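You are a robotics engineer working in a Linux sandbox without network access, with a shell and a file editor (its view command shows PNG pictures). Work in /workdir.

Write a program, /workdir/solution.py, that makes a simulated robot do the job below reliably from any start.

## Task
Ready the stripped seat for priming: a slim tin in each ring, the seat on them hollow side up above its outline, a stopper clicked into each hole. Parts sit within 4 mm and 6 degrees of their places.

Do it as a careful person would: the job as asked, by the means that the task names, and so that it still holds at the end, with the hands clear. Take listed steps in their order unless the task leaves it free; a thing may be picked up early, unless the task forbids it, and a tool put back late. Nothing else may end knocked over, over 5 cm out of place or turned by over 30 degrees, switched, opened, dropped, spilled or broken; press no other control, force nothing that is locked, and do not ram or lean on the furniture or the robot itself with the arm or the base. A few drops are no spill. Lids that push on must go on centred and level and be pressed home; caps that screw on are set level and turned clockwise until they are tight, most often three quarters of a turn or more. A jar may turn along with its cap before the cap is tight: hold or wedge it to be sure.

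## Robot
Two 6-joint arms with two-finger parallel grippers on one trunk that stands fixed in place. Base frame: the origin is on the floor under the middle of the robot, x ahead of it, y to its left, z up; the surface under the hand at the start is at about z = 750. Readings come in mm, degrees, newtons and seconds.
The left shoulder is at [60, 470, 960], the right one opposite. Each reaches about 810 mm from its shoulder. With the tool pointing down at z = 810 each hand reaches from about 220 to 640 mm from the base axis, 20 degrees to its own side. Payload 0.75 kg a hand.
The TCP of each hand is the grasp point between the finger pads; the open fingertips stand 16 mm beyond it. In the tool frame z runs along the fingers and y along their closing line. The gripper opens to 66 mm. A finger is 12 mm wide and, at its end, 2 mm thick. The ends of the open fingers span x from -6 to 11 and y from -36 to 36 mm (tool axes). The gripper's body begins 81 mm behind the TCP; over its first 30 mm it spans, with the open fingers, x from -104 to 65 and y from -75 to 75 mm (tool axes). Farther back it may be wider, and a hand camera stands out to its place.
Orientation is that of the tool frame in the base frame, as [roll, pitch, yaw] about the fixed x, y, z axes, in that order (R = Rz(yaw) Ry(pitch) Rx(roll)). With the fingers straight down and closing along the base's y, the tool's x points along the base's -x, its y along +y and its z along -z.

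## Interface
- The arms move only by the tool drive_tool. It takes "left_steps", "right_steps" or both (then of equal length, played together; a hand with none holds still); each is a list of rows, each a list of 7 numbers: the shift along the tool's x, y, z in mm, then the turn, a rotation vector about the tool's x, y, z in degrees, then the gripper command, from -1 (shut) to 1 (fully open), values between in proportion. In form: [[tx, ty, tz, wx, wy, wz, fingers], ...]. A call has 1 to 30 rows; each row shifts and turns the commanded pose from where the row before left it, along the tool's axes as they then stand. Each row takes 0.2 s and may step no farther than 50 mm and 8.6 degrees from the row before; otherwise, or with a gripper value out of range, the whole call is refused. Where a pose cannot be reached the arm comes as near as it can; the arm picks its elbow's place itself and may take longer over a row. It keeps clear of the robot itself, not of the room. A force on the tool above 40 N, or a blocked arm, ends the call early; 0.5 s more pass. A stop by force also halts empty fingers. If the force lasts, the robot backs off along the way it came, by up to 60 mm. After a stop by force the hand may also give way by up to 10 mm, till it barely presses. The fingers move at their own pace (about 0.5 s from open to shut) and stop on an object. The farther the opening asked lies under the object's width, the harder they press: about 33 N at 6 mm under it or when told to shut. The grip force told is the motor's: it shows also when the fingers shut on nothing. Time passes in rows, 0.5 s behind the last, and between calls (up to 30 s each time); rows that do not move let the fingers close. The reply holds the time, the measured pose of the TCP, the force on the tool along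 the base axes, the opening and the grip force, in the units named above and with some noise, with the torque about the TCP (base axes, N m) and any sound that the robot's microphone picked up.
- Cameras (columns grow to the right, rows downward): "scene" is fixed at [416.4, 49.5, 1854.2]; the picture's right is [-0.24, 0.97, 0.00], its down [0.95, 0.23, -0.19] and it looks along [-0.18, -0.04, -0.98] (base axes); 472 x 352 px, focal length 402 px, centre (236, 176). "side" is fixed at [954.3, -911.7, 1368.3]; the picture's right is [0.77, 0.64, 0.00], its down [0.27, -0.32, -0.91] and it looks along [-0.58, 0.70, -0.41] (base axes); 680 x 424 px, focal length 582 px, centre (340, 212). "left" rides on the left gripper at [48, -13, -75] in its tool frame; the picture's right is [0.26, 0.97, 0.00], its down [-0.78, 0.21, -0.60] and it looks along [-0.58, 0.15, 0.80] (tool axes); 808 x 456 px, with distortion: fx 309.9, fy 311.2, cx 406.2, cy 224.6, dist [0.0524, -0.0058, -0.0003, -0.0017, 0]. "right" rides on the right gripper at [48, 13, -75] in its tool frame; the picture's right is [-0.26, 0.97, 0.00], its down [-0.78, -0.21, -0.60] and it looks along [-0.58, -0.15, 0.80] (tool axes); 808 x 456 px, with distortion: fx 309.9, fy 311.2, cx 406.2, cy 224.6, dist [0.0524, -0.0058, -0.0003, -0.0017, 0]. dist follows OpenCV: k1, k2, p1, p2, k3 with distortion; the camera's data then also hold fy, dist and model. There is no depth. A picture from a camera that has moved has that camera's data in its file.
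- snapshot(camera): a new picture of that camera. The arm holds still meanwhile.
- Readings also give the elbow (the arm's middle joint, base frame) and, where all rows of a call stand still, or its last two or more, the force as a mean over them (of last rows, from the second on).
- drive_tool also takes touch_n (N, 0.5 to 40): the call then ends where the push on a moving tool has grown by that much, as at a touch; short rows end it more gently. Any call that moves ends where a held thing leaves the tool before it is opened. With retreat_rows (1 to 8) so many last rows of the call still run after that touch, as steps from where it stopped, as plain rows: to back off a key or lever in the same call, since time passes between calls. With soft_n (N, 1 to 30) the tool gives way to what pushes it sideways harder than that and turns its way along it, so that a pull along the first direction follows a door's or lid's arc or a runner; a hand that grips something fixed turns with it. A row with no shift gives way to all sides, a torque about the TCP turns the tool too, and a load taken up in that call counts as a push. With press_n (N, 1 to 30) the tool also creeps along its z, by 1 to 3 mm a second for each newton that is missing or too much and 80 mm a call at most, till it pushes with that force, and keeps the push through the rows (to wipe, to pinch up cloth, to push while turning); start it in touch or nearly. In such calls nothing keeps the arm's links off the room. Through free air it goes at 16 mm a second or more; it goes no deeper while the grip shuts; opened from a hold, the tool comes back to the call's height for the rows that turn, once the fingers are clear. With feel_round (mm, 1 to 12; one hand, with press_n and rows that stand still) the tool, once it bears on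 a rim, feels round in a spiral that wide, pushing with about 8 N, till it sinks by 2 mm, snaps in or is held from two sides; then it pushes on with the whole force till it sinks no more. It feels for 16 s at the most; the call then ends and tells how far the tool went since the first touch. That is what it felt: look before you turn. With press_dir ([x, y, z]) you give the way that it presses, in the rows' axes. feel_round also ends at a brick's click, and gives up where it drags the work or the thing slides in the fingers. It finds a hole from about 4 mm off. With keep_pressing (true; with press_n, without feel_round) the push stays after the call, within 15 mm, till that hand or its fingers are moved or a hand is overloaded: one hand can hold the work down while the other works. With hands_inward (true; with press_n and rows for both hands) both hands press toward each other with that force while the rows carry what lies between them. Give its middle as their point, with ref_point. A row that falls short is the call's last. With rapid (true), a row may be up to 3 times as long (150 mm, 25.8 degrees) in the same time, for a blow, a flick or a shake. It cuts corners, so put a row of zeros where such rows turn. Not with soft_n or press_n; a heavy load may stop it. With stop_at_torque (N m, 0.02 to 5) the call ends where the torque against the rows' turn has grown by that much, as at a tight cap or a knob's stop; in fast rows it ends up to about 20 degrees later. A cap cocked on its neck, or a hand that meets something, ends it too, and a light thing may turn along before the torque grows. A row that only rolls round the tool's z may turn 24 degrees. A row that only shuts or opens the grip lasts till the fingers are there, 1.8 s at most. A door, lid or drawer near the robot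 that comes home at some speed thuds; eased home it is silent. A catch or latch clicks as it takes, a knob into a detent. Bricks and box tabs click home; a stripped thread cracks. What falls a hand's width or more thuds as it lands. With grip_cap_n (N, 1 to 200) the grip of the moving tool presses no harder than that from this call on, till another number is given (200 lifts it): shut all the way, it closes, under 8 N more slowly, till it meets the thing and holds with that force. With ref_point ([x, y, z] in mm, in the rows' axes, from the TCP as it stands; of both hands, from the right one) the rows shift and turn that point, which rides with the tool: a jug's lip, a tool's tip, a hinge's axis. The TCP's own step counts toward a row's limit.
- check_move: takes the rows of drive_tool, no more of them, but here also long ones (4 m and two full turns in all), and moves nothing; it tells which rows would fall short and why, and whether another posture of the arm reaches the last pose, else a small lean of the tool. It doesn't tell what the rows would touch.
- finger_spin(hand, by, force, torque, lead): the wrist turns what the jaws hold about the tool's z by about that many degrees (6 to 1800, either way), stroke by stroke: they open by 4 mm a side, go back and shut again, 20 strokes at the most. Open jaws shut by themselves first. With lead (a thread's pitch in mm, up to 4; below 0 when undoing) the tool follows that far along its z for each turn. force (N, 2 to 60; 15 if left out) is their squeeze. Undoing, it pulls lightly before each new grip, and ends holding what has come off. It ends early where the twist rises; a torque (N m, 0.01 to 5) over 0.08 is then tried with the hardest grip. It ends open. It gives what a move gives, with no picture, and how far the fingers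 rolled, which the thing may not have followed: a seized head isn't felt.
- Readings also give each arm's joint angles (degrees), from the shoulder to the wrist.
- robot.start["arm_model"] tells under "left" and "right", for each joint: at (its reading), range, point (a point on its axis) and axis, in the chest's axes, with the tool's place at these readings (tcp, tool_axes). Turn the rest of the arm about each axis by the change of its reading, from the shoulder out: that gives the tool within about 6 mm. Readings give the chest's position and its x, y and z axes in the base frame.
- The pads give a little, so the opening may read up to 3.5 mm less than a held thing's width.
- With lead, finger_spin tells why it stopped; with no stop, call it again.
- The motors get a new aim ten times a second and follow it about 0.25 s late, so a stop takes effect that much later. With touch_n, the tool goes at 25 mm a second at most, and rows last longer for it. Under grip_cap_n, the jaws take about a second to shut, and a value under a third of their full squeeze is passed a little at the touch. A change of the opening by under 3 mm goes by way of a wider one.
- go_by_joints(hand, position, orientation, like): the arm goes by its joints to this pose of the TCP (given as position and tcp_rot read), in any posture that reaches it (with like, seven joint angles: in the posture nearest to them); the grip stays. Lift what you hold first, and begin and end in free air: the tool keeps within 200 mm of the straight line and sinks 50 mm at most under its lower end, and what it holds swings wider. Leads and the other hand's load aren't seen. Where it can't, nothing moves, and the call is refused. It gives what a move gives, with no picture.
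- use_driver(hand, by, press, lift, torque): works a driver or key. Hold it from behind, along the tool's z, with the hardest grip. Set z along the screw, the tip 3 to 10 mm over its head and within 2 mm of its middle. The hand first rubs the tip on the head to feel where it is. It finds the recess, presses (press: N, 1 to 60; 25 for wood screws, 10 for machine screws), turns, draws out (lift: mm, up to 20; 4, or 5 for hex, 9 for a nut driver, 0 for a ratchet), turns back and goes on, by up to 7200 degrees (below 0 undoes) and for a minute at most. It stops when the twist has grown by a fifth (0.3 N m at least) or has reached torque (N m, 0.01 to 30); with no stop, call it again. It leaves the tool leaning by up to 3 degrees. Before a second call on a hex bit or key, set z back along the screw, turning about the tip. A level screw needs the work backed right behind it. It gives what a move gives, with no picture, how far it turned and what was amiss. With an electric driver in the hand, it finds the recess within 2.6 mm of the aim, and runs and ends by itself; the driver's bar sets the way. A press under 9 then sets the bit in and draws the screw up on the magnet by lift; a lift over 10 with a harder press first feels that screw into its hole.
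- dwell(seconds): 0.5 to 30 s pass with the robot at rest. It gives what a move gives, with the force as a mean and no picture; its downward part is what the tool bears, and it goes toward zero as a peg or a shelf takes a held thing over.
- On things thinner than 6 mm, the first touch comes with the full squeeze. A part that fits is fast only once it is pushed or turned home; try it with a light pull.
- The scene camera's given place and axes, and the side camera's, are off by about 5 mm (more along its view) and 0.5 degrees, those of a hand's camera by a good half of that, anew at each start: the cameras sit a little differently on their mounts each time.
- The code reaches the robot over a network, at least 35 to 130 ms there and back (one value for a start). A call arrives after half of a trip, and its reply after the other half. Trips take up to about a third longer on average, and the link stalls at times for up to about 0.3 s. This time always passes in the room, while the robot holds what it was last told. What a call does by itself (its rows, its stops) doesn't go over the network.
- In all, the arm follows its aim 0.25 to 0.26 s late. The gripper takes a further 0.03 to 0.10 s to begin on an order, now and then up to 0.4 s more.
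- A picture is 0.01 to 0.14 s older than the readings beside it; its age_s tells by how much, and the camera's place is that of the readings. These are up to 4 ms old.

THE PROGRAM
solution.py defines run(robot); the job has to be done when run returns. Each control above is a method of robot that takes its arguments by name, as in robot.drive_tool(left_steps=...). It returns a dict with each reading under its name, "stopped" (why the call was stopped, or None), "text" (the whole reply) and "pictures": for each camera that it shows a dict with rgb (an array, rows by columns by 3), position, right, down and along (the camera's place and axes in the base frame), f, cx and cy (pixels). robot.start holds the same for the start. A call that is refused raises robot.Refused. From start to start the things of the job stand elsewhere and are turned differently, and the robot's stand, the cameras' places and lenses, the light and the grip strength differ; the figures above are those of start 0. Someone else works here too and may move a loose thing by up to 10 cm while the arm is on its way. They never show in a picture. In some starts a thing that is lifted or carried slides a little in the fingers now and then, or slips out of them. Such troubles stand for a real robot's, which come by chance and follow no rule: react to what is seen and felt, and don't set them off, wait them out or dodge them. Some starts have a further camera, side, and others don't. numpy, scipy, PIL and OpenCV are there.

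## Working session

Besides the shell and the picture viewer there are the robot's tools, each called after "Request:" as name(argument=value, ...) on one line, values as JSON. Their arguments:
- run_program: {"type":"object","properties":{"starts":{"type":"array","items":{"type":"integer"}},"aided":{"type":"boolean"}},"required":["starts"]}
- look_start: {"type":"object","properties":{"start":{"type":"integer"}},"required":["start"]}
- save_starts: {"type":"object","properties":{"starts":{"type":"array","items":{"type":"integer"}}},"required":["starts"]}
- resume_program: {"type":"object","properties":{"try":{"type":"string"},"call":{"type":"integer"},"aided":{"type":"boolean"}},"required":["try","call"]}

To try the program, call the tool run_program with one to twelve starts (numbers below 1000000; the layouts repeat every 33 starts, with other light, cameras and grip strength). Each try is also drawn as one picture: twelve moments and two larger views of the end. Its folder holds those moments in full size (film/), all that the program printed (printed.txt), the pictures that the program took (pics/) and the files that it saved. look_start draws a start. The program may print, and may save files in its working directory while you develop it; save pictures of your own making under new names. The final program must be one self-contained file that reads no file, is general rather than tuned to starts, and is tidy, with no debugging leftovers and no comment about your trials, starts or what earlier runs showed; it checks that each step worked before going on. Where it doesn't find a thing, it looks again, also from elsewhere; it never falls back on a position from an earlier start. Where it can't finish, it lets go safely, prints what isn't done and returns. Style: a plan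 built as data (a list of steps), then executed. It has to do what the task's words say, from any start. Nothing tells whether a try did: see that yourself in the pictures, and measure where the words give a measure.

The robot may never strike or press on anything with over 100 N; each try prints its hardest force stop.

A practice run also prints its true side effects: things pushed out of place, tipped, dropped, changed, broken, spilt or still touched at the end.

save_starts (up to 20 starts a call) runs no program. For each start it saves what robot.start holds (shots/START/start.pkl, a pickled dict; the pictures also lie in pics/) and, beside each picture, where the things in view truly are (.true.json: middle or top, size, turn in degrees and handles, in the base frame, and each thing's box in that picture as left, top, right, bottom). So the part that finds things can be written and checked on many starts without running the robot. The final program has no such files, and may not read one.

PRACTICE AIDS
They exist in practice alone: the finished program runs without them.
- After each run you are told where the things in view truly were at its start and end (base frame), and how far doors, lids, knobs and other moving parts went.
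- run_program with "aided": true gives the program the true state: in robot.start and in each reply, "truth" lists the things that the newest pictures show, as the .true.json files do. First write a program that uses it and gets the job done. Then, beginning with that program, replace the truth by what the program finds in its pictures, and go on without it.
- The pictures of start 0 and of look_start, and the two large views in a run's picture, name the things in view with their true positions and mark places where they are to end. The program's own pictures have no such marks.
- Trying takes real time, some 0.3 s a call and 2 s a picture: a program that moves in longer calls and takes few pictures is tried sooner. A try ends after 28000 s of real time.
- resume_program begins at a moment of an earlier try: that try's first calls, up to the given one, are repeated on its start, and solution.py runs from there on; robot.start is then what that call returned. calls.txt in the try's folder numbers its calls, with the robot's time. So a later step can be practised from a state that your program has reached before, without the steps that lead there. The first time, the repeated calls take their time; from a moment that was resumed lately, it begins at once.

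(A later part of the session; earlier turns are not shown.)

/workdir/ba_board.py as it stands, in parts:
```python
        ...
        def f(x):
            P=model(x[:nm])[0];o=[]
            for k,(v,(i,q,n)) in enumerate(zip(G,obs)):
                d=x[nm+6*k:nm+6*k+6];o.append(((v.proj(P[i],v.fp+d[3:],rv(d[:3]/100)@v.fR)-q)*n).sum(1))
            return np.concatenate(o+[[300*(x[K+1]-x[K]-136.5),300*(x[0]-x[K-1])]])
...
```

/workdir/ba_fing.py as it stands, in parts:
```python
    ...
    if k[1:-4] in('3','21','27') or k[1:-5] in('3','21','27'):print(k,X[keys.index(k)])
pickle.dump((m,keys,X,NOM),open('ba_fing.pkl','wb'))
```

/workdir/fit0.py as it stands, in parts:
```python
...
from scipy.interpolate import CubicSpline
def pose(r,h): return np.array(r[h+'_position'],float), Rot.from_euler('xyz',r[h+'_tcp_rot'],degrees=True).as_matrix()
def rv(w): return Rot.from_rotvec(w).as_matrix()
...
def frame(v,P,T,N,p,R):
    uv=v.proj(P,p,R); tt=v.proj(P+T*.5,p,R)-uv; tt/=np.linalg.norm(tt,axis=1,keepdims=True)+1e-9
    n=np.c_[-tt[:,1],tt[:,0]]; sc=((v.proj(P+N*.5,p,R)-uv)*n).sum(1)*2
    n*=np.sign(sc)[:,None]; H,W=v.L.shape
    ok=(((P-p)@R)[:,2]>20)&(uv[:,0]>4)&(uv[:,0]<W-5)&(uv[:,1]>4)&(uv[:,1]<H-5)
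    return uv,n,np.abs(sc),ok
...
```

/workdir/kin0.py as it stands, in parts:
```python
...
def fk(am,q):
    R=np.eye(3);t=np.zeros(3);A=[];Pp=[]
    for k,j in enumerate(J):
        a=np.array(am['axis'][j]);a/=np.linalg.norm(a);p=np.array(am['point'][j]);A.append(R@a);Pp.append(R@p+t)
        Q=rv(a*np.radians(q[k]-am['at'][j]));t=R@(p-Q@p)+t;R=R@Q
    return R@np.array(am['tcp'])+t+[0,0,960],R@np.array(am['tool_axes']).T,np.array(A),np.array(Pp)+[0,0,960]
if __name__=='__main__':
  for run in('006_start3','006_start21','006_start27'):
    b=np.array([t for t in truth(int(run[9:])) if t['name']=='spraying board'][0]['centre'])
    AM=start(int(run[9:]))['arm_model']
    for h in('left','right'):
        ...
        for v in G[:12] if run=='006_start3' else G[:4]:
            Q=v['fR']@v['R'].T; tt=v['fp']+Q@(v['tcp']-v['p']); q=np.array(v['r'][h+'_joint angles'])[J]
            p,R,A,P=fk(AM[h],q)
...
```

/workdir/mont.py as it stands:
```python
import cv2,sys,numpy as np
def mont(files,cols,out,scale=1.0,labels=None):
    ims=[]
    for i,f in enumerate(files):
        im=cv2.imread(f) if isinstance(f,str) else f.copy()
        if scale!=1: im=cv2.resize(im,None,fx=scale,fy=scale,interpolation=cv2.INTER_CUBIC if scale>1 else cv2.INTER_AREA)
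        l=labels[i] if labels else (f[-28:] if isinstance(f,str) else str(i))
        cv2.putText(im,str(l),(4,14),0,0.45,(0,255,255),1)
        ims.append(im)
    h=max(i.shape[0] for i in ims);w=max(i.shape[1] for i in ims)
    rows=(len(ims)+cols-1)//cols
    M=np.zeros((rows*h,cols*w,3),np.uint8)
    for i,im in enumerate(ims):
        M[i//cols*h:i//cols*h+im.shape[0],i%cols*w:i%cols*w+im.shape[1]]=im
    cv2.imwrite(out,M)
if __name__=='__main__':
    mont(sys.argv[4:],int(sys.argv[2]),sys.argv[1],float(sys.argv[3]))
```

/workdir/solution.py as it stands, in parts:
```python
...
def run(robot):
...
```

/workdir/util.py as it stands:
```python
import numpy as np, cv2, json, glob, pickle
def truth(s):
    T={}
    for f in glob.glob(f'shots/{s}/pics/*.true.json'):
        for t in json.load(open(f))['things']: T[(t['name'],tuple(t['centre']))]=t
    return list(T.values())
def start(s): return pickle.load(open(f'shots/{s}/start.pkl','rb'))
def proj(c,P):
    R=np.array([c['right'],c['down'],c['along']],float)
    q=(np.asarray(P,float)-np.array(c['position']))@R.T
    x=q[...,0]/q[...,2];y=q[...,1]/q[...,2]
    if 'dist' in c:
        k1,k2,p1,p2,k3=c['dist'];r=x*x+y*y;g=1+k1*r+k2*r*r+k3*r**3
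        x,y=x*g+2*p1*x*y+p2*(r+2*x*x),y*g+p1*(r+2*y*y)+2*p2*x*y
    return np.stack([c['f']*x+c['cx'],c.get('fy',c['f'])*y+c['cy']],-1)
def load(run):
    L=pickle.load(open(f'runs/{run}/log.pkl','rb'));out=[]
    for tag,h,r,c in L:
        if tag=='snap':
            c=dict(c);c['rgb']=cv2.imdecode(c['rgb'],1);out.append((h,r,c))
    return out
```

```bash
cd /workdir; cat > kin3.py <<'E'
from kin0 import *
mf,keys,XM,NOM=pickle.load(open('ba_fing.pkl','rb'))
def grav(p,R,A,P):
    ms=[(0.5*(P[1]+P[2]),0.8,1),(0.5*(P[2]+P[3]),0.4,2),(P[3]*.5+P[4]*.5,0.4,3),(P[5],0.2,4),(p+R@np.array([-10,0,-100]),0.7,5)]
    t=np.zeros(6)
    for c,mm,last in ms:
        for j in range(last+1): t[j]+=A[j]@np.cross((c-P[j])/1000,[0,0,-9.81*mm])
    return t
for run in('006_start3','006_start21','006_start27'):
    b=np.array([t for t in truth(int(run[9:])) if t['name']=='spraying board'][0]['centre'])
    AM=start(int(run[9:]))['arm_model']
    for h in('left','right'):
        G=[v for v in V if v['run']==run and v['h']==h and v['n']>190 and v['e']<.22]
        xm=XM[keys.index('s'+run[9:]+h)];mp=NOM[h][0]+xm[:3];mR=rv(np.radians(xm[3:]))@NOM[h][1]
        D=[]
        for v in G:
            q=np.array(v['r'][h+'_joint angles'])[J];p,R,A,P=fk(AM[h],q);D.append((q,A,P-b,grav(p,R,A,P)))
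        def pred(x,v,d):
            q,A,P,t=d;dq=x[:6]+x[12:18]*t+x[18:24]*np.tanh(t/.05)
            p=v['tcp']+v['Rt']@x[6:9];R=rv(v['Rt']@np.radians(x[9:12]))@v['Rt']
            for j in range(5,-1,-1):
                Q=rv(A[j]*np.radians(dq[j]));p=P[j]+Q@(p-P[j]);R=Q@R
            return p+x[24:27],R
        for mode in(0,1):
            def res(x):
                o=[]
                for v,d in zip(G,D):
                    p,R=pred(x,v,d);Rt=v['fR']@mR.T;pt=v['fp']*(1+x[27]/100)-Rt@mp
                    o.append(np.r_[pt-p,Rot.from_matrix(Rt@R.T).as_rotvec(degrees=True)*4])
                return np.array(o)
            sg=np.r_[[5]*6,[.4]*3,[.15]*3,np.array([1e-3,.3,.3,1,1,1])*(mode+1e-3),np.array([1e-3,1e-3,1e-3,.3,.3,.3])*(mode+1e-3),[8]*3,2]
            s=least_squares(lambda x:np.r_[res(x).ravel(),.6*x/sg],np.zeros(28),loss='soft_l1',x_scale=sg);r=res(s.x);x=s.x
            print(run,h,len(G),mode,'rms',np.sqrt((r**2).mean(0))/[1,1,1,4,4,4],'off',x[:6],'tool',x[6:9],*(['cmp',x[13:18],x[21:24]] if mode else []),x[24:])
E
python3 kin3.py
```

```text
006_start3 left 8 0 rms [0.67 1.01 1.56 0.11 0.15 0.16] off [-0.29  1.33 -0.61  3.68  0.9  -3.92] tool [-1.47  0.05 -0.61] [10.87 16.37 11.47  0.91]
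006_start3 left 8 1 rms [0.55 0.78 1.69 0.07 0.15 0.13] off [-0.63 -0.12 -0.38  3.68  1.24 -4.19] tool [-1.72 -0.05 -0.49] cmp [ 0.1   0.03 -0.73  1.    0.18] [ 0.1  -0.12  0.32] [ 9.81 12.76  7.36  0.56]
006_start3 right 17 0 rms [0.53 0.61 0.36 0.11 0.22 0.09] off [-0.36  0.28  0.04  2.59 -0.14 -2.54] tool [-0.89  0.27 -0.31] [ 5.9  -2.56  1.33 -0.59]
006_start3 right 17 1 rms [0.54 0.46 0.37 0.1  0.14 0.09] off [-0.45  0.81 -1.23  2.87 -0.25 -2.6 ] tool [-1.19  0.31 -0.28] cmp [-0.03  0.28 -0.86 -0.3   0.04] [ 0.06  0.01 -0.01] [ 5.48 -2.6   1.44 -1.17]
006_start21 left 22 0 rms [0.31 0.62 0.56 0.1  0.11 0.12] off [ 0.5   0.    0.21 -1.11  0.3  -0.43] tool [-0.29  0.14  0.21] [4.1  2.24 0.68 0.03]
006_start21 left 22 1 rms [0.34 0.63 0.53 0.08 0.11 0.11] off [ 0.5   0.24 -0.34 -1.15  0.28 -0.41] tool [-0.25  0.08  0.21] cmp [-0.03  0.15  0.12 -0.04 -0.01] [ 0.02 -0.05 -0.02] [4.12 2.32 1.12 0.05]
006_start21 right 17 0 rms [0.46 0.61 1.11 0.12 0.25 0.18] off [-0.52  0.49 -0.07  1.54  0.35 -0.29] tool [-0.4   0.1  -0.04] [ 3.06  1.3   2.19 -0.46]
006_start21 right 17 1 rms [0.48 0.56 1.14 0.14 0.22 0.17] off [-0.55 -0.18  0.36  1.52  0.56 -0.32] tool [-0.34  0.01 -0.12] cmp [ 0.04 -0.09  0.01 -0.14  0.12] [-0.03  0.01  0.23] [ 3.65  2.23 -0.17 -0.49]
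006_start27 left 14 0 rms [0.63 0.56 1.06 0.17 0.17 0.13] off [ 0.43  0.36 -0.32 -0.52  0.52  1.2 ] tool [-0.16  0.54  0.12] [ 6.28  2.92  1.43 -0.46]
006_start27 left 14 1 rms [0.55 0.5  1.03 0.18 0.17 0.11] off [ 0.36  0.24  0.4  -0.57  0.48  1.13] tool [-0.09  0.46  0.03] cmp [ 0.   -0.13 -0.42 -0.42 -0.04] [ 0.13 -0.02 -0.09] [ 5.96  2.2   1.66 -0.42]
006_start27 right 19 0 rms [0.76 0.66 1.93 0.37 0.21 0.17] off [ 0.14  0.15  0.06 -0.13 -1.82 -0.21] tool [-0.82  0.22  0.09] [-2.97  3.43  0.63 -0.88]
006_start27 right 19 1 rms [0.71 0.61 1.89 0.35 0.2  0.17] off [ 0.14 -0.15 -1.17 -0.06 -1.84 -0.23] tool [-0.73  0.43  0.03] cmp [ 0.03  0.34 -0.03 -0.15  0.11] [-0.    0.04  0.09] [-2.39  3.38  0.   -1.04]
```

```bash
cd /workdir; mkdir -p src; python3 - <<'E'
import pickle,numpy as np
from ba_board import *
m,V=pickle.load(open('ba_board.pkl','rb'));P=model(m)[0][:200];k=136/136.5
P=P[100:];P=np.r_[P,model(m)[0][:1]];P[:,1]+=83;P*=k
print(np.round(m[:K]*k,2).tolist());print((m[K:]+[83,83,0,0,0,83,0,0,0,0,0,0])*k-[83,83,0,0,0,83,0,0,0,0,0,0])
# curvature
d=np.gradient(P[:,:2],axis=0);dd=np.gradient(d,axis=0);kap=(d[:,0]*dd[:,1]-d[:,1]*dd[:,0])/np.linalg.norm(d,axis=1)**3
for i in range(0,101,4):print(np.round(P[i,:2],1),round(-1/kap[i]))
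E
cat > src/a_geometry.py <<'E'
import cv2
import numpy as np
from scipy.interpolate import CubicSpline
from scipy.spatial.transform import Rotation

# ---------------------------------------------------------------- geometry
# Poses are 4 x 4 matrices in millimetres. Places are kept in the board's frame:
# origin in the middle of its top face, z up, y from the outline's nose to its rear.

X, Y, Z = np.eye(3)


class Trouble(Exception):
    """A step did not work out."""


def unit(v):
    v = np.asarray(v, float)
    return v / np.maximum(np.linalg.norm(v, axis=-1, keepdims=True), 1e-12)


def norm(v):
    return float(np.linalg.norm(v))


def cross(a, b):
    return np.array([a[1] * b[2] - a[2] * b[1], a[2] * b[0] - a[0] * b[2], a[0] * b[1] - a[1] * b[0]])


def turn(rotvec):
    return cv2.Rodrigues(np.asarray(rotvec, float))[0]


def about(axis, degrees):
    return turn(np.asarray(axis) * np.radians(degrees))


def rotvec(R):
    skew = np.array([R[2, 1] - R[1, 2], R[0, 2] - R[2, 0], R[1, 0] - R[0, 1]]) / 2
    sin, cos = norm(skew), (np.trace(R) - 1) / 2
    if cos < -0.9:
        return Rotation.from_matrix(R).as_rotvec()
    return skew * np.arctan2(sin, cos) / sin if sin > 1e-9 else skew


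def angle(a, b):
    return float(np.degrees(np.arccos(np.clip(unit(a) @ unit(b), -1, 1))))


def pose(p=(0, 0, 0), R=None):
    T = np.eye(4)
    T[:3, 3] = p
    if R is not None:
        T[:3, :3] = R
    return T


def inv(T):
    return pose(-T[:3, :3].T @ T[:3, 3], T[:3, :3].T)


def apply(T, points):
    return np.asarray(points, float) @ T[:3, :3].T + T[:3, 3]


def shifted(T, d):
    return pose(T[:3, 3] + d, T[:3, :3])


def nudged(T, d):
    """T shifted by d[:3] and turned about its own origin by d[3:] (radians), in the outer axes."""
    return pose(T[:3, 3] + d[:3], turn(d[3:6]) @ T[:3, :3])


def gap(A, B):
    """The nudge that takes B to A."""
    return np.concatenate([A[:3, 3] - B[:3, 3], rotvec(A[:3, :3] @ B[:3, :3].T)])


def along(p, axis):
    """A pose at p whose z is the given axis."""
    z = unit(axis)
    x = unit(cross(Y if abs(z[1]) < 0.9 else X, z))
    return pose(p, np.column_stack([x, cross(z, x), z]))


def spread(mm, degrees):
    """Covariance of a nudge."""
    return np.diag(np.r_[np.broadcast_to(mm, 3), np.radians(np.broadcast_to(degrees, 3))] ** 2)


def tool_down(yaw=0.0, lean=0.0):
    """Fingers down, then leaning toward the heading yaw; the camera is on the side they lean away from."""
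    return about(Z, yaw) @ about(Y, -lean) @ np.diag([-1.0, 1.0, -1.0])

E
cat > src/b_pictures.py <<'E'

# ---------------------------------------------------------------- pictures and edge fitting

class Picture:
    """One picture with its lens, its place (T) and channels that depend little on the light."""

    def __init__(self, data):
        self.f = np.array([data["f"], data.get("fy", data["f"])], float)
        self.centre = np.array([data["cx"], data["cy"]], float) - 0.5
        self.dist = np.array(data.get("dist", np.zeros(5)), float)
        u, _, vt = np.linalg.svd(np.array([data["right"], data["down"], data["along"]], float).T)
        self.T = pose(data["position"], u @ vt)
        self.rgb = np.asarray(data["rgb"])[..., :3]
        self.height, self.width = self.rgb.shape[:2]
        soft = cv2.GaussianBlur(self.rgb.astype(np.float32), (0, 0), 0.7) + 8
        self.channel = {"light": np.log(soft.mean(2)),
                        "warm": np.log(soft[..., 0] / soft[..., 2]),
                        "red": np.log(soft[..., 0] / soft[..., 1])}
        self.hidden = np.zeros((self.height, self.width), np.uint8)

    def pixels(self, q):
        """Pixels of points given in the camera's own axes."""
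        z = np.maximum(q[..., 2], 1e-3)
        x, y = q[..., 0] / z, q[..., 1] / z
        k1, k2, p1, p2, _ = self.dist
        r = np.minimum(x * x + y * y, 4.0)
        x, y = np.clip(x, -20, 20), np.clip(y, -20, 20)
        grow = 1 + k1 * r + k2 * r * r
        return np.stack([x * grow + 2 * p1 * x * y + p2 * (r + 2 * x * x),
                         y * grow + p1 * (r + 2 * y * y) + 2 * p2 * x * y], -1) * self.f + self.centre

    def project(self, points):
        return self.pixels(apply(inv(self.T), points))

    def ray(self, uv):
        lens = np.array([[self.f[0], 0, self.centre[0]], [0, self.f[1], self.centre[1]], [0, 0, 1]])
        q = cv2.undistortPoints(np.array([[uv]], float), lens, self.dist)[0, 0]
        return unit(self.T[:3, :3] @ np.r_[q, 1.0])

    def on_level(self, uv, z):
        ray = self.ray(uv)
        return self.T[:3, 3] + ray * (z - self.T[2, 3]) / min(ray[2], -1e-3)

    def sample(self, image, uv):
        flat = np.asarray(uv, np.float32).reshape(-1, 2)
        if len(flat) == 0:
            return np.zeros(np.shape(uv)[:-1], image.dtype)
        grid = np.resize(flat, (-(-len(flat) // 1024), 1024, 2))
        got = cv2.remap(image, grid, None, cv2.INTER_LINEAR, borderMode=cv2.BORDER_REPLICATE)
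        return got.ravel()[:len(flat)].reshape(np.shape(uv)[:-1])

    def shows(self, q, hidden=None):
        """Which points, in the camera's axes, are in the picture and not hidden."""
        uv = self.pixels(q)
        inside = (q[..., 2] > 10) & (uv > 3).all(-1) & (uv < [self.width - 4, self.height - 4]).all(-1)
        return inside & (self.sample(self.hidden if hidden is None else hidden, uv) == 0)

    def silhouette(self, bodies, margin=0, T=None):
        """Mask of the convex hulls of point sets, whose frame is T as seen from the camera."""
        T = inv(self.T) if T is None else T
        mask = np.zeros_like(self.hidden)
        for points in bodies:
            q = apply(T, points)
            if (q[:, 2] > 5).sum() < 3:
                continue
            q[:, 2] = np.maximum(q[:, 2], 5)
            hull = cv2.convexHull(np.clip(self.pixels(q), -4000, 4000).astype(np.float32))
            hull = np.rint(hull).astype(np.int32)
            cv2.fillConvexPoly(mask, hull, 255)
            if margin:
                cv2.polylines(mask, [hull], True, 255, 2 * margin)
        return mask


# How each kind of edge shows: its channel, its form, and the contrast that counts as seen.
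# A step rises toward the sample's "across" direction; a band is lower than both its sides.
KINDS = {"line": ("light", "band", 0.06), "steel": ("warm", "band", 0.15), "brighter": ("light", "step", 0.15),
         "warmer": ("warm", "step", 0.08), "redder": ("red", "step", 0.06), "any": (None, "change", 0.07)}


class Edges:
    """Samples on a thing's edges: place, direction along and across, kind and width."""

    def __init__(self, points, tangents, across, kind, width=0.0):
        self.points = np.asarray(points, float)
        count = len(self.points)
        self.tangents = unit(np.broadcast_to(tangents, (count, 3)))
        self.across = unit(np.broadcast_to(across, (count, 3)))
        self.kind = np.broadcast_to(kind, count)
        self.width = np.broadcast_to(width, count)

    def __getitem__(self, keep):
        return Edges(self.points[keep], self.tangents[keep], self.across[keep], self.kind[keep], self.width[keep])

    def __add__(self, other):
        return Edges(*(np.concatenate([getattr(self, name), getattr(other, name)])
                       for name in ("points", "tangents", "across", "kind", "width")))


def circle(centre, radius, count, kind, width=0.0, outward=1):
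    a = np.linspace(0, 2 * np.pi, count, endpoint=False)
    out = np.column_stack([np.cos(a), np.sin(a), 0 * a])
    return Edges(np.asarray(centre) + radius * out, np.cross(Z, out), outward * out, kind, width)


def segment(a, b, count, across, kind):
    return Edges(np.linspace(a, b, count), np.subtract(b, a), across, kind)


class Scan:
    """The contrast of a model's edges, scanned across each of them in one picture."""

    def __init__(self, picture, edges, seen_as, hidden, reach, step):
        q = apply(seen_as, edges.points)
        keep = picture.shows(q, hidden)
        edges, q, R = edges[keep], q[keep], seen_as[:3, :3]
        self.picture, self.points, self.kind = picture, edges.points, edges.kind
        self.uv = picture.pixels(q)
        tangent = unit(picture.pixels(q + 0.1 * edges.tangents @ R.T) - self.uv)
        normal = tangent[:, ::-1] * [-1, 1]
        scale = 10 * ((picture.pixels(q + 0.1 * edges.across @ R.T) - self.uv) * normal).sum(1)
        self.normal = normal * np.where(scale < 0, -1, 1)[:, None]
        self.offsets = np.arange(-reach, reach + 1e-6, step)
        self.contrast = np.zeros((len(q), len(self.offsets)), np.float32)
        for kind in set(edges.kind):
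            some = edges.kind == kind
            self.contrast[some] = self.profile(some, np.maximum(edges.width * abs(scale) / 2, 1.0)[some], *KINDS[kind])
        path = self.uv[:, None] + self.normal[:, None] * self.offsets[:, None]
        self.contrast[picture.sample(picture.hidden if hidden is None else hidden, path) > 0] = 0

    def profile(self, some, half, channel, form, least):
        def rise(name, at):
            path = self.uv[some][:, None] + self.normal[some][:, None] * (self.offsets + at[:, None])[..., None]
            image, normal = self.picture.channel[name], self.normal[some][:, None]
            return self.picture.sample(image, path + normal) - self.picture.sample(image, path - normal)

        if form == "band":
            into, out = -rise(channel, -half), rise(channel, half)
            return np.minimum(into + out, 6 * np.minimum(into, out)) / least
        if form == "step":
            return rise(channel, 0 * half) / least
        return np.sqrt(sum((gain * rise(name, 0 * half)) ** 2
                           for name, gain in (("light", 0.4), ("warm", 0.7), ("red", 1.3)))) / least

    def moves(self, seen_as):
        """How far each sample lies along its scan line when the thing is seen so."""
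        return ((self.picture.pixels(apply(seen_as, self.points)) - self.uv) * self.normal).sum(1)

    def peaks(self):
        """For each sample the offset of its best edge, nearer ones preferred, and whether there is one."""
        c, t = self.contrast, self.offsets
        top = (c[:, 1:-1] >= c[:, :-2]) & (c[:, 1:-1] >= c[:, 2:]) & (c[:, 1:-1] > 1)
        i = np.argmax(top * np.sqrt(np.maximum(c[:, 1:-1], 0)) / (1 + (t[1:-1] / t[-1]) ** 2), 1) + 1
        rows = np.arange(len(c))
        before, at, after = c[rows, i - 1], c[rows, i], c[rows, i + 1]
        fine = np.clip(0.5 * (before - after) / np.minimum(before - 2 * at + after, -1e-6), -1, 1)
        return t[i] + fine * (t[1] - t[0]), top.any(1)


class Fit:
    """Fits unknowns x, with mean 0 and covariance prior, so that models lie on their edges.

    Each term is (picture, model, seen_as, hidden): seen_as(x) is the model's pose in the camera's
    axes, model(eye) gives the edges that show from a point in the model's frame, and hidden is
    a mask of what is covered, or None for the picture's own.
    """

    def __init__(self, terms, prior, noise=1.0):
        self.terms, self.prior, self.noise = terms, prior, noise
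        self.x, self.cov = np.zeros(len(prior)), prior
        self.found, self.share = np.zeros(len(terms), int), np.zeros(len(terms))
        scans = self.scan(1, 1)
        if sum(len(s.points) for s in scans) < 6:
            return
        slope = self.slopes(scans)
        reach = min(3 * np.percentile(np.sqrt(((slope @ prior) * slope).sum(1)), 80), 70)
        scale = 1.0
        while reach > 5:
            self.search(np.ceil(reach), scale)
            reach, scale = reach / 3, scale / 3
        for reach in (5, 3.5, 2.5, 2.5):
            self.refine(reach)

    def scan(self, reach, step):
        views = [seen_as(self.x) for _, _, seen_as, _ in self.terms]
        return [Scan(picture, model(inv(view)[:3, 3]), view, hidden, reach, step)
                for (picture, model, _, hidden), view in zip(self.terms, views)]

    def moves(self, scans, x):
        return np.concatenate([s.moves(term[2](x)) for s, term in zip(scans, self.terms)])

    def slopes(self, scans):
        steps = 0.01 * np.sqrt(np.diag(self.prior))
        return np.column_stack([self.moves(scans, self.x + d) / h for d, h in zip(np.diag(steps), steps)])

    def search(self, reach, scale):
        """Random search, narrowing down, for the unknowns that put most samples on edges."""
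        scans = self.scan(reach, 1.0)
        contrast = np.vstack([s.contrast for s in scans])
        if len(contrast) < 6:
            return
        merit = cv2.GaussianBlur(np.clip(contrast / 3, 0, 1), (9, 1), float(np.clip(reach / 20, 0.7, 2.0)))
        merit = np.pad(merit - merit.mean(1, keepdims=True), ((0, 0), (1, 1)))
        root = np.linalg.cholesky(self.prior)
        slope, here = self.slopes(scans) @ root, np.linalg.solve(root, self.x)
        rng = np.random.default_rng(0)
        tries = np.vstack([0 * here, scale * rng.normal(size=(4000, len(here)))])
        for round_ in range(7):
            at = np.clip(np.rint(tries @ slope.T + reach + 1).astype(int), 0, merit.shape[1] - 1)
            score = merit[np.arange(len(merit)), at].sum(1) - 0.5 * ((tries + here) ** 2).sum(1)
            best = tries[np.argsort(-score)[:40]]
            jitter = rng.normal(size=(1000, len(here))) * scale * 0.3 * 0.7 ** round_
            tries = np.vstack([best, np.repeat(best, 25, 0) + jitter])
        self.x = self.x + root @ best[0]

    def refine(self, reach):
        scans = self.scan(reach, 0.5)
        if sum(len(s.points) for s in scans) < 6:
            return
        wanted, seen = (np.concatenate(part) for part in zip(*(s.peaks() for s in scans)))
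        slope, stiff, d = self.slopes(scans), np.linalg.inv(self.prior), 0 * self.x
        for _ in range(5):
            weight = seen / (1 + ((wanted - slope @ d) / (reach / 4)) ** 2) / self.noise ** 2
            self.cov = np.linalg.inv(slope.T @ (slope * weight[:, None]) + stiff)
            d = self.cov @ (slope.T @ (weight * wanted) - stiff @ self.x)
        self.x = self.x + d
        good = np.split(seen & (abs(wanted - slope @ d) < 1.2), np.cumsum([len(s.points) for s in scans])[:-1])
        self.found = np.array([g.sum() for g in good])
        self.share = np.array([g.sum() / max(len(g), 1) for g in good])

E
```

```text
[154.14, 154.2, 155.83, 157.82, 160.85, 164.05, 167.38, 168.86, 167.91, 162.41, 151.5, 137.7, 127.15, 120.08, 115.61, 113.36, 113.11, 114.76, 118.53, 124.66, 134.2, 144.95, 151.03, 153.33, 154.13]
[-1.60947807e+02 -2.49505503e+01  3.15186924e+01  7.87298519e+00
 -5.81385714e+01 -3.41286364e+02  4.81068649e+01  1.01699493e+01
 -1.09539760e+02  1.08264362e+02  3.38230617e-01  4.00054082e-01]
[  0.  154.1] 110
[ 12.1 153. ] 348
[ 24.2 150.8] 63
[ 36.2 146.5] 139
[ 48.3 140.5] 80
[ 60.  132.2] 121
[ 71.3 121.5] 77
[ 81.2 107.5] 98
[89.  90.3] 92
[93.3 70.3] 93
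[93.  48.3] 106
[88.2 26.9] 220
[82.1  8.3] -2501
[77.  -7.7] -42393
[ 72.3 -22.1] 70587
[ 68.  -35.4] -7418
[ 63.9 -48.1] 19347
[ 59.9 -60.8] 7586
[ 55.7 -73.7] 68202
[ 51.2 -87.3] 5571
[  46.4 -102.2] -1565
[  40.9 -119.2] 201
[  33.6 -135.7] 46
[  23.5 -146.6] 36
[  12.  -152.2] 46
[  -0.  -154.1] 73
```

```bash
cd /workdir; cat > src/c_models.py <<'E'

# ---------------------------------------------------------------- the things' shapes

def saddle(grow, z, count):
    """Points, tangents and outward normals of the seat's contour, grown by so many millimetres."""
    (rear_y, rear_r), (nose_y, nose_r) = SADDLE
    rear_r, nose_r = rear_r + grow, nose_r + grow
    slant = np.arcsin((rear_r - nose_r) / (rear_y - nose_y))
    ends = np.cumsum([rear_r * (np.pi / 2 + slant), (rear_y - nose_y) * np.cos(slant), nose_r * (np.pi / 2 - slant)])
    s = (np.arange(count) + 0.5) / count * 2 * ends[2] - ends[2]
    a = np.interp(abs(s), [0, *ends], [0, np.pi / 2 + slant, np.pi / 2 + slant, np.pi]) * np.sign(s)
    out = np.column_stack([np.sin(a), np.cos(a), 0 * a])
    radius = np.interp(abs(s), ends[:2], [rear_r, nose_r])
    points = out * radius[:, None] + np.outer(np.interp(abs(s), ends[:2], [rear_y, nose_y]), Y) + z * Z
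    return points, np.cross(Z, out), out


def drum(radius, z0, z1, count=16):
    return np.vstack([circle([0, 0, z], radius, count, "any").points for z in (z0, z1)])


def box(low, high):
    return np.array([[x, y, z] for x in (low[0], high[0]) for y in (low[1], high[1]) for z in (low[2], high[2])], float)


SADDLE = ((60.0, 94.0), (-114.0, 40.0))     # the two circles that the seat's contour wraps: y, radius
OUTLINE = np.array([0.0, -83.0, 0.0])
RINGS = np.array([[0.0, -161.0, 0.0], [0.0, -25.0, 0.0]])
RING_RADIUS, RING_HEIGHT = 31.5, 8.0
RACK = np.array([[-58.3, y, 10.0] for y in (-389.3, -341.3, -293.3)])
BOARD_HALF, BENCH = np.array([109.0, 418.0]), -9.0
TIN_RADIUS, TIN_HEIGHT = 28.0, 92.0


def board_edges():
    points, tangents, out = saddle(0.0, 0.0, 200)
    edges = Edges(points + OUTLINE, tangents, out, "line", 2.0)
    for ring in RINGS:
        edges += circle(ring + RING_HEIGHT * Z, RING_RADIUS, 48, "steel", 4.0)
    for hole in RACK:
        edges += circle(hole, 4.2, 8, "brighter")
    for side in (-1, 1):
        edges += segment([side * BOARD_HALF[0], -240, 0], [side * BOARD_HALF[0], 40, 0], 30, side * X, "warmer")
    return edges


BOARD = board_edges()


def finger_edges(opening):
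    """The straight edges in the open fingers' silhouettes, in the tool's frame."""
    lines = [([9.1, 3.9, 11.5], [16.9, 19.6, -26.0], 14, [1, 1, 1]),
             ([6.0, 0.0, 15.2], [0.0, 0.0, 15.25], 6, [0, -1, 0.3]),
             ([-1.95, 0.13, 13.16], [-20.07, 5.12, -37.25], 20, [-0.3, -1, 0])]
    parts = [segment((a + opening / 2 * Y) * flip, (b + opening / 2 * Y) * flip, count, across * flip, "brighter")
             for flip in np.array([[1, 1, 1], [1, -1, 1]]) for a, b, count, across in lines]
    return sum(parts[1:], parts[0])


def finger_bodies(opening):
    """Convex pieces of the fingers, in the tool's frame."""
    blade = [[8.2, 0, 15.5], [8.2, 2, 15.5], [-1, 0, 15.5], [-1, 2, 15.5], [22, 30, -50], [22, 0, -50],
             [-29, 0, -62], [-29, 30, -62], [20, 0, -68], [20, 30, -68]]
    knuckle = [[19 + 12.5 * np.cos(a), y, -48 + 12.5 * np.sin(a)] for a in np.linspace(-1.5, 2, 8) for y in (0, 26)]
    return [(np.array(part) + opening / 2 * Y) * [1, side, 1] for part in (blade, knuckle) for side in (1, -1)]

E
cat > src/d_arm.py <<'E'

# ---------------------------------------------------------------- the arms

def angle_about(axis, u, v):
    u, v = u - axis * (axis @ u), v - axis * (axis @ v)
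    return np.arctan2(axis @ cross(u, v), u @ v)


class Chain:
    """An arm's kinematics as its motors tell them, in the robot's base frame. Angles are radians."""

    def __init__(self, model, chest):
        live = [j for j, (low, high) in enumerate(model["range"]) if high > low]
        self.live = live
        self.at = np.radians(model["at"])[live]
        self.low, self.high = np.radians(model["range"])[live].T
        self.axes = unit(np.array(model["axis"])[live] @ chest[:3, :3].T)
        self.points = apply(chest, np.array(model["point"])[live])
        u, _, vt = np.linalg.svd(np.array(model["tool_axes"]).T)
        self.tool = chest @ pose(model["tcp"], u @ vt)

    def forward(self, q):
        """The tool's pose, and each joint's axis and point."""
        T, axes, points = np.eye(4), [], []
        for axis, point, change in zip(self.axes, self.points, q - self.at):
            axes.append(T[:3, :3] @ axis)
            points.append(apply(T, point))
            R = turn(axis * change)
            T = T @ pose(point - R @ point, R)
        return T @ self.tool, np.array(axes), np.array(points)

    def inverse(self, T):
        """Joint angles with the elbow up and the wrist bent down; None if T is too far away."""
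        a, p = self.axes, self.points
        wrist = apply(T @ inv(self.tool), p[4])
        d = np.zeros(6)
        d[0] = angle_about(a[0], p[4] - p[0], wrist - p[0])
        reach = turn(-a[0] * d[0]) @ (wrist - p[1])
        upper, fore = p[2] - p[1], p[4] - p[2]
        cos = (reach @ reach - upper @ upper - fore @ fore) / (2 * norm(upper) * norm(fore))
        if abs(cos) > 1:
            return None
        d[2] = np.arccos(cos) - angle_about(a[2], upper, fore)
        d[1] = angle_about(a[1], upper + turn(a[2] * d[2]) @ fore, reach)
        rest = (turn(a[0] * d[0]) @ turn(a[1] * d[1]) @ turn(a[2] * d[2])).T @ T[:3, :3] @ self.tool[:3, :3].T
        bend = angle_about(a[4], a[3], a[5])
        wanted = np.radians(angle(a[3], rest @ a[5]))
        d[4] = min((wanted - bend, -wanted - bend), key=lambda change: -(self.at[4] + change))
        d[3] = angle_about(a[3], turn(a[4] * d[4]) @ a[5], rest @ a[5])
        d[5] = angle_about(a[5], a[4], (turn(a[3] * d[3]) @ turn(a[4] * d[4])).T @ rest @ a[4])
        return (self.at + d + np.pi) % (2 * np.pi) - np.pi


class Arm:
    """One arm with its camera. It learns from the board where its tool truly is, and moves in the board's frame."""

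    SLACK = spread(0.7, 0.2)

    def __init__(self, body, name):
        self.body, self.name = body, name
        start = body.readings
        self.chain = Chain(start["arm_model"][name], pose(start["chest position"], np.array(start["chest axes"]).T))
        self.aim = self.read
        self.grip = 1.0
        self.mount = inv(self.read) @ Picture(start["pictures"][name]).T
        self.base = np.eye(4)
        self.errors = np.zeros(18)    # nudge of the base, offsets of the joints, nudge of the tool
        self.doubt = np.diag(np.r_[10, 10, 6, np.radians([0.3, 0.3, 0.5, 0.7, 0.7, 0.7, 3, 2, 3]),
                                   0.6, 0.4, 0.5, np.radians([0.15] * 3)] ** 2)
        self.local, self.local_at = np.zeros(6), np.eye(4)

    def reading(self, what):
        return np.array(self.body.readings[f"{self.name}_{what}"], float)

    @property
    def read(self):
        return pose(self.reading("position"), Rotation.from_euler("xyz", self.reading("tcp_rot"), degrees=True).as_matrix())

    @property
    def opening(self):
        return float(self.reading("width"))

    def joints(self, read):
        q = self.chain.inverse(read)
        return np.radians(self.reading("joint angles"))[self.chain.live] if q is None else q

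    def predict(self, read, errors):
        _, axes, points = self.chain.forward(self.joints(read))
        T = read @ nudged(np.eye(4), errors[12:])
        for axis, point, offset in list(zip(axes, points, errors[6:12]))[::-1]:
            R = turn(axis * offset)
            T = pose(point - R @ point, R) @ T
        return nudged(np.eye(4), errors[:6]) @ self.base @ T

    def true(self, read):
        """Where the tool is in the board's frame when it reads so."""
        away = gap(read, self.local_at)
        fading = np.exp(-(norm(away[:3]) / 150) ** 2 - (norm(away[3:]) / 0.5) ** 2)
        return nudged(self.predict(read, self.errors), self.local * fading)

    @property
    def tool(self):
        return self.true(self.read)

    def reading_for(self, T):
        read = inv(self.base) @ T
        for _ in range(5):
            read = inv(self.base) @ T @ inv(self.true(read)) @ self.base @ read
        return read

    # -- seeing

    def snap(self):
        picture = self.body.snap(self.name)
        picture.T = self.tool @ self.mount
        picture.hidden = picture.silhouette(finger_bodies(self.opening), 4, inv(self.mount))
        return picture

    def find_mount(self, pictures):
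        """Finds how the camera sits on the hand, from pictures of the open fingers."""
        edges = finger_edges(self.opening)
        fit = Fit([(p, lambda eye: edges, lambda x: inv(nudged(self.mount, x)), 0 * p.hidden) for p in pictures],
                  spread([2.5, 2.5, 3.5], 0.25), 0.7)
        self.mount = nudged(self.mount, fit.x)
        return fit.share.mean()

    def locate(self, picture, covers=()):
        """Places a new picture by the board in it, and learns the arm's errors from that."""
        read = self.read
        guess = self.predict(read, self.errors)
        steps = 0.01 * np.sqrt(np.diag(self.doubt))
        slope = np.column_stack([gap(self.predict(read, self.errors + d), guess) / h for d, h in zip(np.diag(steps), steps)])
        prior = slope @ self.doubt @ slope.T + self.SLACK
        hidden = picture.hidden | picture.silhouette(covers, 6)
        fit = Fit([(picture, lambda eye: BOARD, lambda x: inv(nudged(guess, x) @ self.mount), hidden)], prior)
        picture.fit = fit
        if fit.found[0] < 30 or fit.share[0] < 0.4 or fit.x @ np.linalg.solve(prior, fit.x) > 60:
            return False
        gain = self.doubt @ slope.T @ np.linalg.inv(prior)
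        self.errors = self.errors + gain @ fit.x
        self.doubt = self.doubt - gain @ (prior - fit.cov) @ gain.T
        self.local, self.local_at = gap(nudged(guess, fit.x), self.predict(read, self.errors)), read
        picture.T = self.tool @ self.mount
        return True

    # -- moving

    def drive(self, aims, rest=0, **options):
        """Leads the commanded pose through the aims, which are poses as read."""
        rows, last = [], self.aim
        for aim in aims:
            step = inv(last) @ aim
            rows.append([*map(float, step[:3, 3]), *map(float, np.degrees(rotvec(step[:3, :3]))), self.grip])
            last = aim
        rows += [[0.0] * 6 + [self.grip]] * rest
        for first in range(0, len(rows), 30):
            reply = self.body.call("drive_tool", **{f"{self.name}_steps": rows[first:first + 30]}, **options)
            if reply["stopped"]:
                self.aim = self.read
                return reply["stopped"]
        self.aim = last
        return None

    def line(self, goal, stride=30.0, twist=7.0):
        d = gap(goal, self.aim)
        count = int(max(1, np.ceil(norm(d[:3]) / stride), np.ceil(np.degrees(norm(d[3:])) / twist)))
        return [nudged(self.aim, d * k / count) for k in range(1, count + 1)]

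    def sweep(self, goal, stride=38.0, twist=8.0):
        """Aims that take the joints evenly to the goal."""
        q0, q1 = self.joints(self.aim), self.joints(goal)
        start, end = gap(self.aim, self.chain.forward(q0)[0]), gap(goal, self.chain.forward(q1)[0])
        for count in range(1, 200):
            aims = [nudged(self.chain.forward(q0 + (q1 - q0) * t)[0], start * (1 - t) + end * t)
                    for t in np.linspace(0, 1, count + 1)]
            steps = [gap(b, a) for a, b in zip(aims, aims[1:])]
            if all(norm(d[:3]) <= stride and np.degrees(norm(d[3:])) <= twist for d in steps):
                return aims[1:]
        raise Trouble("no smooth way for the arm")


class Body:
    """The link to the robot, with its newest readings."""

    def __init__(self, robot):
        self.robot, self.readings, self.text = robot, dict(robot.start), ""

    def call(self, control, **arguments):
        reply = getattr(self.robot, control)(**arguments)
        self.readings.update(reply)
        return reply

    def snap(self, camera):
        return Picture(self.robot.snapshot(camera=camera)["pictures"][camera])

E
cat > src/dev.py <<'E'

# ---- development only: logging
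import pickle, time, sys
LOG=[]
class Logged:
    def __init__(s,robot):
        s.r=robot; s.start=robot.start; s.Refused=robot.Refused; s.last={k:v for k,v in robot.start.items() if k!='pictures'}; s.tag=''; s.n=0
        LOG.append(('start',None,s.last,None)); s.truth=robot.start.get('truth')
    def __getattr__(s,name):
        def f(**kw):
            r=getattr(s.r,name)(**kw); s.n+=1
            if r.get('truth'): s.truth=r['truth']
            if name=='snapshot':
                c=dict(r['pictures'][kw['camera']]); c['rgb']=cv2.imencode('.png',c['rgb'])[1]
                LOG.append(('snap',kw['camera'],{**s.last,'truth':r.get('truth'),'tag':s.tag,'n':s.n},c))
            else:
                if name!='check_move': s.last={k:v for k,v in r.items() if k!='pictures'}
                LOG.append((name,kw,{**{k:v for k,v in r.items() if k!='pictures'},'tag':s.tag,'n':s.n},None))
            return r
        return f
    def things(s,name):
        T=s.truth['things'] if isinstance(s.truth,dict) else s.truth
        return [t for t in T if t['name']==name]
def save(extra=None): pickle.dump(LOG+[('extra',None,extra,None)],open('log.pkl','wb'))
np.set_printoptions(precision=2,suppress=True,linewidth=200)
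def dg(d): return np.r_[d[:3],np.degrees(d[3:])]
E
cat > build.sh <<'E'
#!/bin/bash
# build.sh probe.py : library + logging + probe -> solution.py ; lib.py is the importable library
cd /workdir; cat src/[a-z]_*.py > lib.py; cat lib.py src/dev.py $1 > solution.py
E
chmod +x build.sh; ./build.sh /dev/null
cat > t1.py <<'E'
from util import *
from lib import *
import time
np.set_printoptions(precision=2,suppress=True,linewidth=200)
class Fake:
    def __init__(s,st):s.start=st
    def snapshot(s,camera):return {'pictures':{camera:s.c}}
for run in('006_start3','006_start27'):
    s=int(run[9:]);st=start(s);b=np.array([t for t in truth(s) if t['name']=='spraying board'][0]['centre'])
    rb=Fake(st);body=Body(rb);arms={h:Arm(body,h) for h in('left','right')};D=load(run)
    for h,a in arms.items():
        a.base=pose(-b);m0=a.mount;t=time.time();sh=a.find_mount([Picture(st['pictures'][h])]);print(h,sh,gap(a.mount,m0)*[1,1,1,57,57,57],time.time()-t)
        print('ik',np.degrees(a.chain.inverse(a.read)-a.chain.at))
    o=[]
    for k,(h,r,c) in enumerate(D):
        if h=='scene':continue
        body.readings.update(r);rb.c=c;a=arms[h];p=a.snap();T0=a.tool;t=time.time();ok=a.locate(p)
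        if r['tag']=='fingers' and h=='left':
            im=p.rgb[...,::-1].copy();im[cv2.Canny(p.hidden,10,20)>0]=(0,255,0);o.append(im)
        if not r['tag'] and k%26<13:print(h[0],ok,p.fit.found,p.fit.share,p.fit.x*[1,1,1,57,57,57],round(time.time()-t,2))
from mont import mont
mont(o[::2],3,'v/a.png',.7)
E
python3 t1.py
```

```text
left 1.0 [-2.53 -0.11  6.55  0.01  0.03 -0.22] 0.026807069778442383
ik [-0.01  0.01 -0.05  0.04  0.05 -0.03]
right 0.95 [ 1.26  1.26  0.26  0.09  0.22 -0.12] 0.024556398391723633
ik [-0.01  0.08 -0.12  0.    0.11 -0.  ]
l True [265] [0.95] [-1.38 12.35 -1.82 -1.93  2.9  -4.82] 0.07
l True [192] [0.93] [ 1.34 -0.54  2.47 -0.45 -0.28 -0.08] 0.03
l True [196] [0.94] [ 0.65 -0.12  1.07 -0.21 -0.2  -0.1 ] 0.03
l True [194] [0.95] [ 0.76 -0.1   0.85 -0.16 -0.16 -0.16] 0.03
l True [226] [0.93] [ 0.12  0.18  0.47 -0.   -0.07 -0.02] 0.03
l True [127] [1.] [ 1.77 -1.76  2.92 -0.25 -0.35  0.35] 0.02
l True [127] [1.] [ 1.19 -1.05  0.73 -0.13 -0.09  0.08] 0.02
l True [89] [0.97] [ 2.46 -0.57  0.33  0.05 -0.03  0.59] 0.02
l True [132] [1.] [ 1.   -0.76  0.06  0.03  0.1  -0.03] 0.02
l True [171] [0.92] [ 0.61 -1.42  1.51 -0.3   0.04 -0.04] 0.03
l True [79] [0.99] [ 0.8  -0.49  0.93 -0.1  -0.07  0.08] 0.02
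l True [84] [1.] [0.07 0.15 0.05 0.08 0.02 0.03] 0.02
l True [55] [0.93] [ 0.4  -0.    0.16  0.04  0.01 -0.02] 0.02
r True [178] [0.86] [ 0.04 -0.18  0.09 -0.06  0.01  0.03] 0.01
r True [190] [0.9] [ 0.24 -0.25  0.12 -0.04 -0.04  0.02] 0.01
r True [207] [0.88] [-0.37 -0.15 -0.14 -0.06 -0.06 -0.07] 0.04
r True [223] [0.88] [0.03 0.07 0.33 0.08 0.   0.03] 0.01
r True [119] [0.78] [ 0.32  0.5  -0.21  0.02 -0.05  0.05] 0.01
r True [129] [0.79] [-0.43  0.1   0.18  0.04 -0.09  0.05] 0.03
r True [132] [0.77] [ 1.01  0.08  0.01  0.01  0.02 -0.03] 0.03
r True [133] [0.85] [ 0.56  0.13 -0.3  -0.02  0.06  0.09] 0.01
r True [210] [0.89] [ 0.59  0.18 -0.47  0.13 -0.1  -0.14] 0.03
r True [194] [0.88] [ 0.3   0.19  0.05  0.13 -0.09  0.09] 0.01
r True [221] [0.9] [ 0.09  0.01 -0.12  0.05 -0.03  0.13] 0.01
r True [241] [0.92] [-0.57 -0.25 -0.39  0.18 -0.16  0.06] 0.01
r True [303] [0.93] [-0.04 -0.38 -0.22  0.01 -0.03 -0.05] 0.01
left 0.9875 [ 0.03 -1.08 -3.93 -0.2  -0.24 -0.07] 0.02376842498779297
ik [ 0.01  0.02 -0.03 -0.01  0.01 -0.01]
right 0.9625 [ 0.42 -1.49 -0.95 -0.14 -0.13  0.27] 0.022677898406982422
ik [-0.03  0.01 -0.03 -0.    0.05  0.01]
l True [168] [0.94] [ 0.78  3.58 -1.74  0.63 -0.4   1.21] 0.05
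l True [82] [1.] [ 0.53 -2.23 -1.12  0.08  0.23 -0.47] 0.03
l True [239] [0.9] [ 1.77 -1.77  0.72 -0.04  0.15  0.05] 0.03
l True [170] [0.81] [ 1.02  0.04  1.73 -0.24  0.18 -0.22] 0.03
l True [191] [1.] [ 0.11 -0.42 -0.71  0.01  0.01 -0.04] 0.01
l True [162] [1.] [-0.18 -0.23 -0.33  0.07  0.06 -0.02] 0.02
l True [154] [0.88] [ 0.14  0.24  0.04  0.04 -0.03 -0.06] 0.02
l True [164] [0.83] [-0.07  0.    0.17 -0.04  0.04 -0.07] 0.01
l True [162] [0.92] [ 0.01  0.01 -0.04 -0.01  0.02  0.  ] 0.01
l True [247] [0.97] [-0.23 -0.13 -0.05 -0.    0.04 -0.02] 0.01
l True [228] [0.94] [ 0.   -0.15 -0.07 -0.04 -0.01 -0.  ] 0.01
l True [226] [0.96] [-0.44  0.04 -0.3  -0.09  0.04  0.1 ] 0.03
l True [220] [0.99] [ 0.53  0.06 -0.07 -0.11 -0.01  0.03] 0.03
r True [221] [0.83] [-0.68 -1.72 -2.47 -0.21  0.36 -0.25] 0.01
r True [181] [0.84] [ 0.05  0.22 -1.19 -0.11  0.01  0.14] 0.01
r True [242] [0.88] [ 0.03 -0.02 -0.08  0.02  0.05  0.09] 0.01
r True [203] [0.82] [-0.54 -0.84 -2.01 -0.24  0.19  0.04] 0.01
r True [237] [0.88] [ 0.02 -0.41 -0.37 -0.13  0.17  0.15] 0.01
r True [260] [0.86] [-0.98  0.81  0.78 -0.05  0.1   0.05] 0.03
r True [235] [0.84] [ 0.26  0.07 -0.3  -0.07  0.12 -0.02] 0.01
r True [185] [0.83] [ 0.28  0.68  0.82  0.12 -0.04  0.2 ] 0.01
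r True [226] [0.85] [-0.61  0.14  0.36 -0.06  0.13 -0.08] 0.03
r True [160] [0.89] [-0.88 -0.96 -1.04 -0.23  0.05 -0.2 ] 0.01
r True [101] [0.91] [-0.77 -0.45 -0.59 -0.09  0.01 -0.07] 0.02
r True [147] [0.82] [-0.27 -0.25 -0.59 -0.09 -0.03 -0.24] 0.03
r True [233] [0.88] [-0.37 -0.43  0.06 -0.08  0.09 -0.06] 0.01
```

View /workdir/v/a.png

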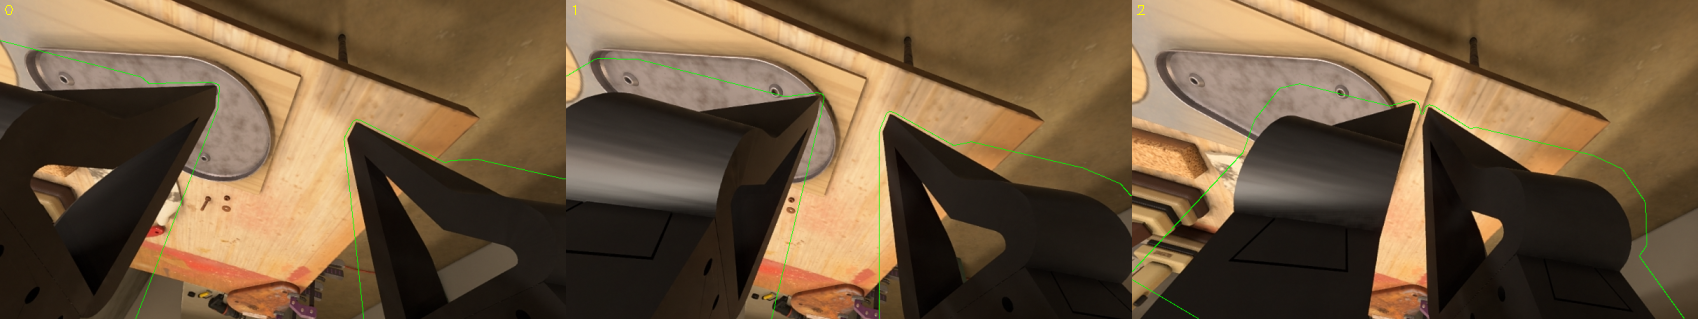

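```bash
cd /workdir; sed -i 's/\[19 + 12.5 \* np.cos(a), y, -48 + 12.5 \* np.sin(a)\] for a in np.linspace(-1.5, 2, 8) for y in (0, 26)/[17 + 11 * np.cos(a), y, -49 + 11 * np.sin(a)] for a in np.linspace(-1.5, 2, 8) for y in (0, 25)/' src/c_models.py
cat > p_common.py <<'E'
def setup(robot,calib=True):
    rb=Logged(robot);body=Body(rb);arms={h:Arm(body,h) for h in('left','right')}
    b=np.array(rb.things('spraying board')[0]['centre'])
    for h,a in arms.items():
        a.base=pose(-b);a.find_mount([Picture(rb.start['pictures'][h])])
    return rb,body,arms,b
def go(a,T,rest=1):
    r=a.reading_for(T);assert a.chain.inverse(r) is not None,'unreachable'
    return a.drive(a.sweep(r),rest)
def heading(a,p):
    d=np.array(p)-apply(a.base,a.chain.points[1]);return np.degrees(np.arctan2(d[1],d[0]))
def park(a,b):
    sg=1 if a.name=='left' else -1
    go(a,pose(np.array([330,sg*560,1040])-b,tool_down(0,0)))
def camview(a,target,dist,yaw,lean,aimrow=0.0):
    R=tool_down(yaw,lean);d=unit(R@np.array([-0.35,0,1]));c=np.array(target)-d*dist
    return pose(c-R@a.mount[:3,3],R)
E
cat > p1.py <<'E'
def run(robot):
    rb,body,arms,b=setup(robot);L,R=arms['left'],arms['right'];out=[]
    park(L,b)
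    a=R
    for yaw,lean in((40,20),(10,10),(60,25)):
        go(a,pose([-90,-170,190],tool_down(yaw,lean)));print(a.locate(a.snap()))
    q0=a.joints(a.aim)
    def to(q,rest=0,tag=''):
        rb.tag=tag;a.drive(a.sweep(a.chain.forward(q)[0]),rest);out.append((tag,q,a.joints(a.read),body.readings['clock']))
    for j in range(6):
        e=np.eye(6)[j]
        for d in [4,3.7,3.4,3.1,2.8,2.5,2.2,1.9,1.6,1.3,-4,-3.7,-3.4,-3.1,-2.8,-2.5,-2.2,-1.9,-1.6,-1.3,0]:
            to(q0+np.radians(d)*e,0,f'j{j} {d}')
            if d in(4,-4,1.3,-1.3):a.snap()
    for k in range(3):
        to(q0+np.radians(8),0,'far');to(q0,0,'back')
        for w in range(3):body.call('dwell',seconds=1);out.append(('dwell',q0,a.joints(a.read),body.readings['clock']))
        amp=np.radians([.8,1.2,1.2,1.5,1.5,1.5])
        aims=[a.chain.forward(q0+amp*(-1)**i*(1-i/[6,10,14][k]))[0] for i in range([6,10,14][k]+1)]
        a.drive(aims,0);out.append(('dither',q0,a.joints(a.read),body.readings['clock']))
    rb.tag='close'
    go(a,pose([-90,-300,200],tool_down(20,10)))
    T=[t for t in rb.start['truth'] if t.get('tilt',0)>45 and t['name'] in('slim tin','masking stopper')]
    for t in T[:1]:
        p=np.array(t['centre'])-b;yaw=heading(a,p)
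        for d,dy,lean in((230,0,10),(170,0,20),(150,-30,30)):
            go(a,camview(a,p,d,yaw+dy,lean));a.snap()
    go(a,pose([-90,-300,200],tool_down(20,10)));park(R,b);a=L
    for yaw,lean in((-40,20),(-10,10),(-60,25)):
        go(a,pose([-90,30,190],tool_down(yaw,lean)));print(a.locate(a.snap()))
    t=rb.things('stripped seat')[0];S=pose(np.array(t['centre'])-b,about(Z,t['yaw']+90));rb.tag='seat'
    for p,d,yaw,lean in(([0,-115,0],130,-20,0),([0,-115,0],135,-20,35),([60,60,0],130,0,-10),([-60,60,0],130,0,35),([0,0,0],300,0,-10),([0,0,0],280,-40,0)):
        go(a,camview(a,apply(S,p),d,yaw,lean));a.snap()
    save(out)
E
cat p_common.py p1.py > p.py; ./build.sh p.py
```

```text
(no output)
```

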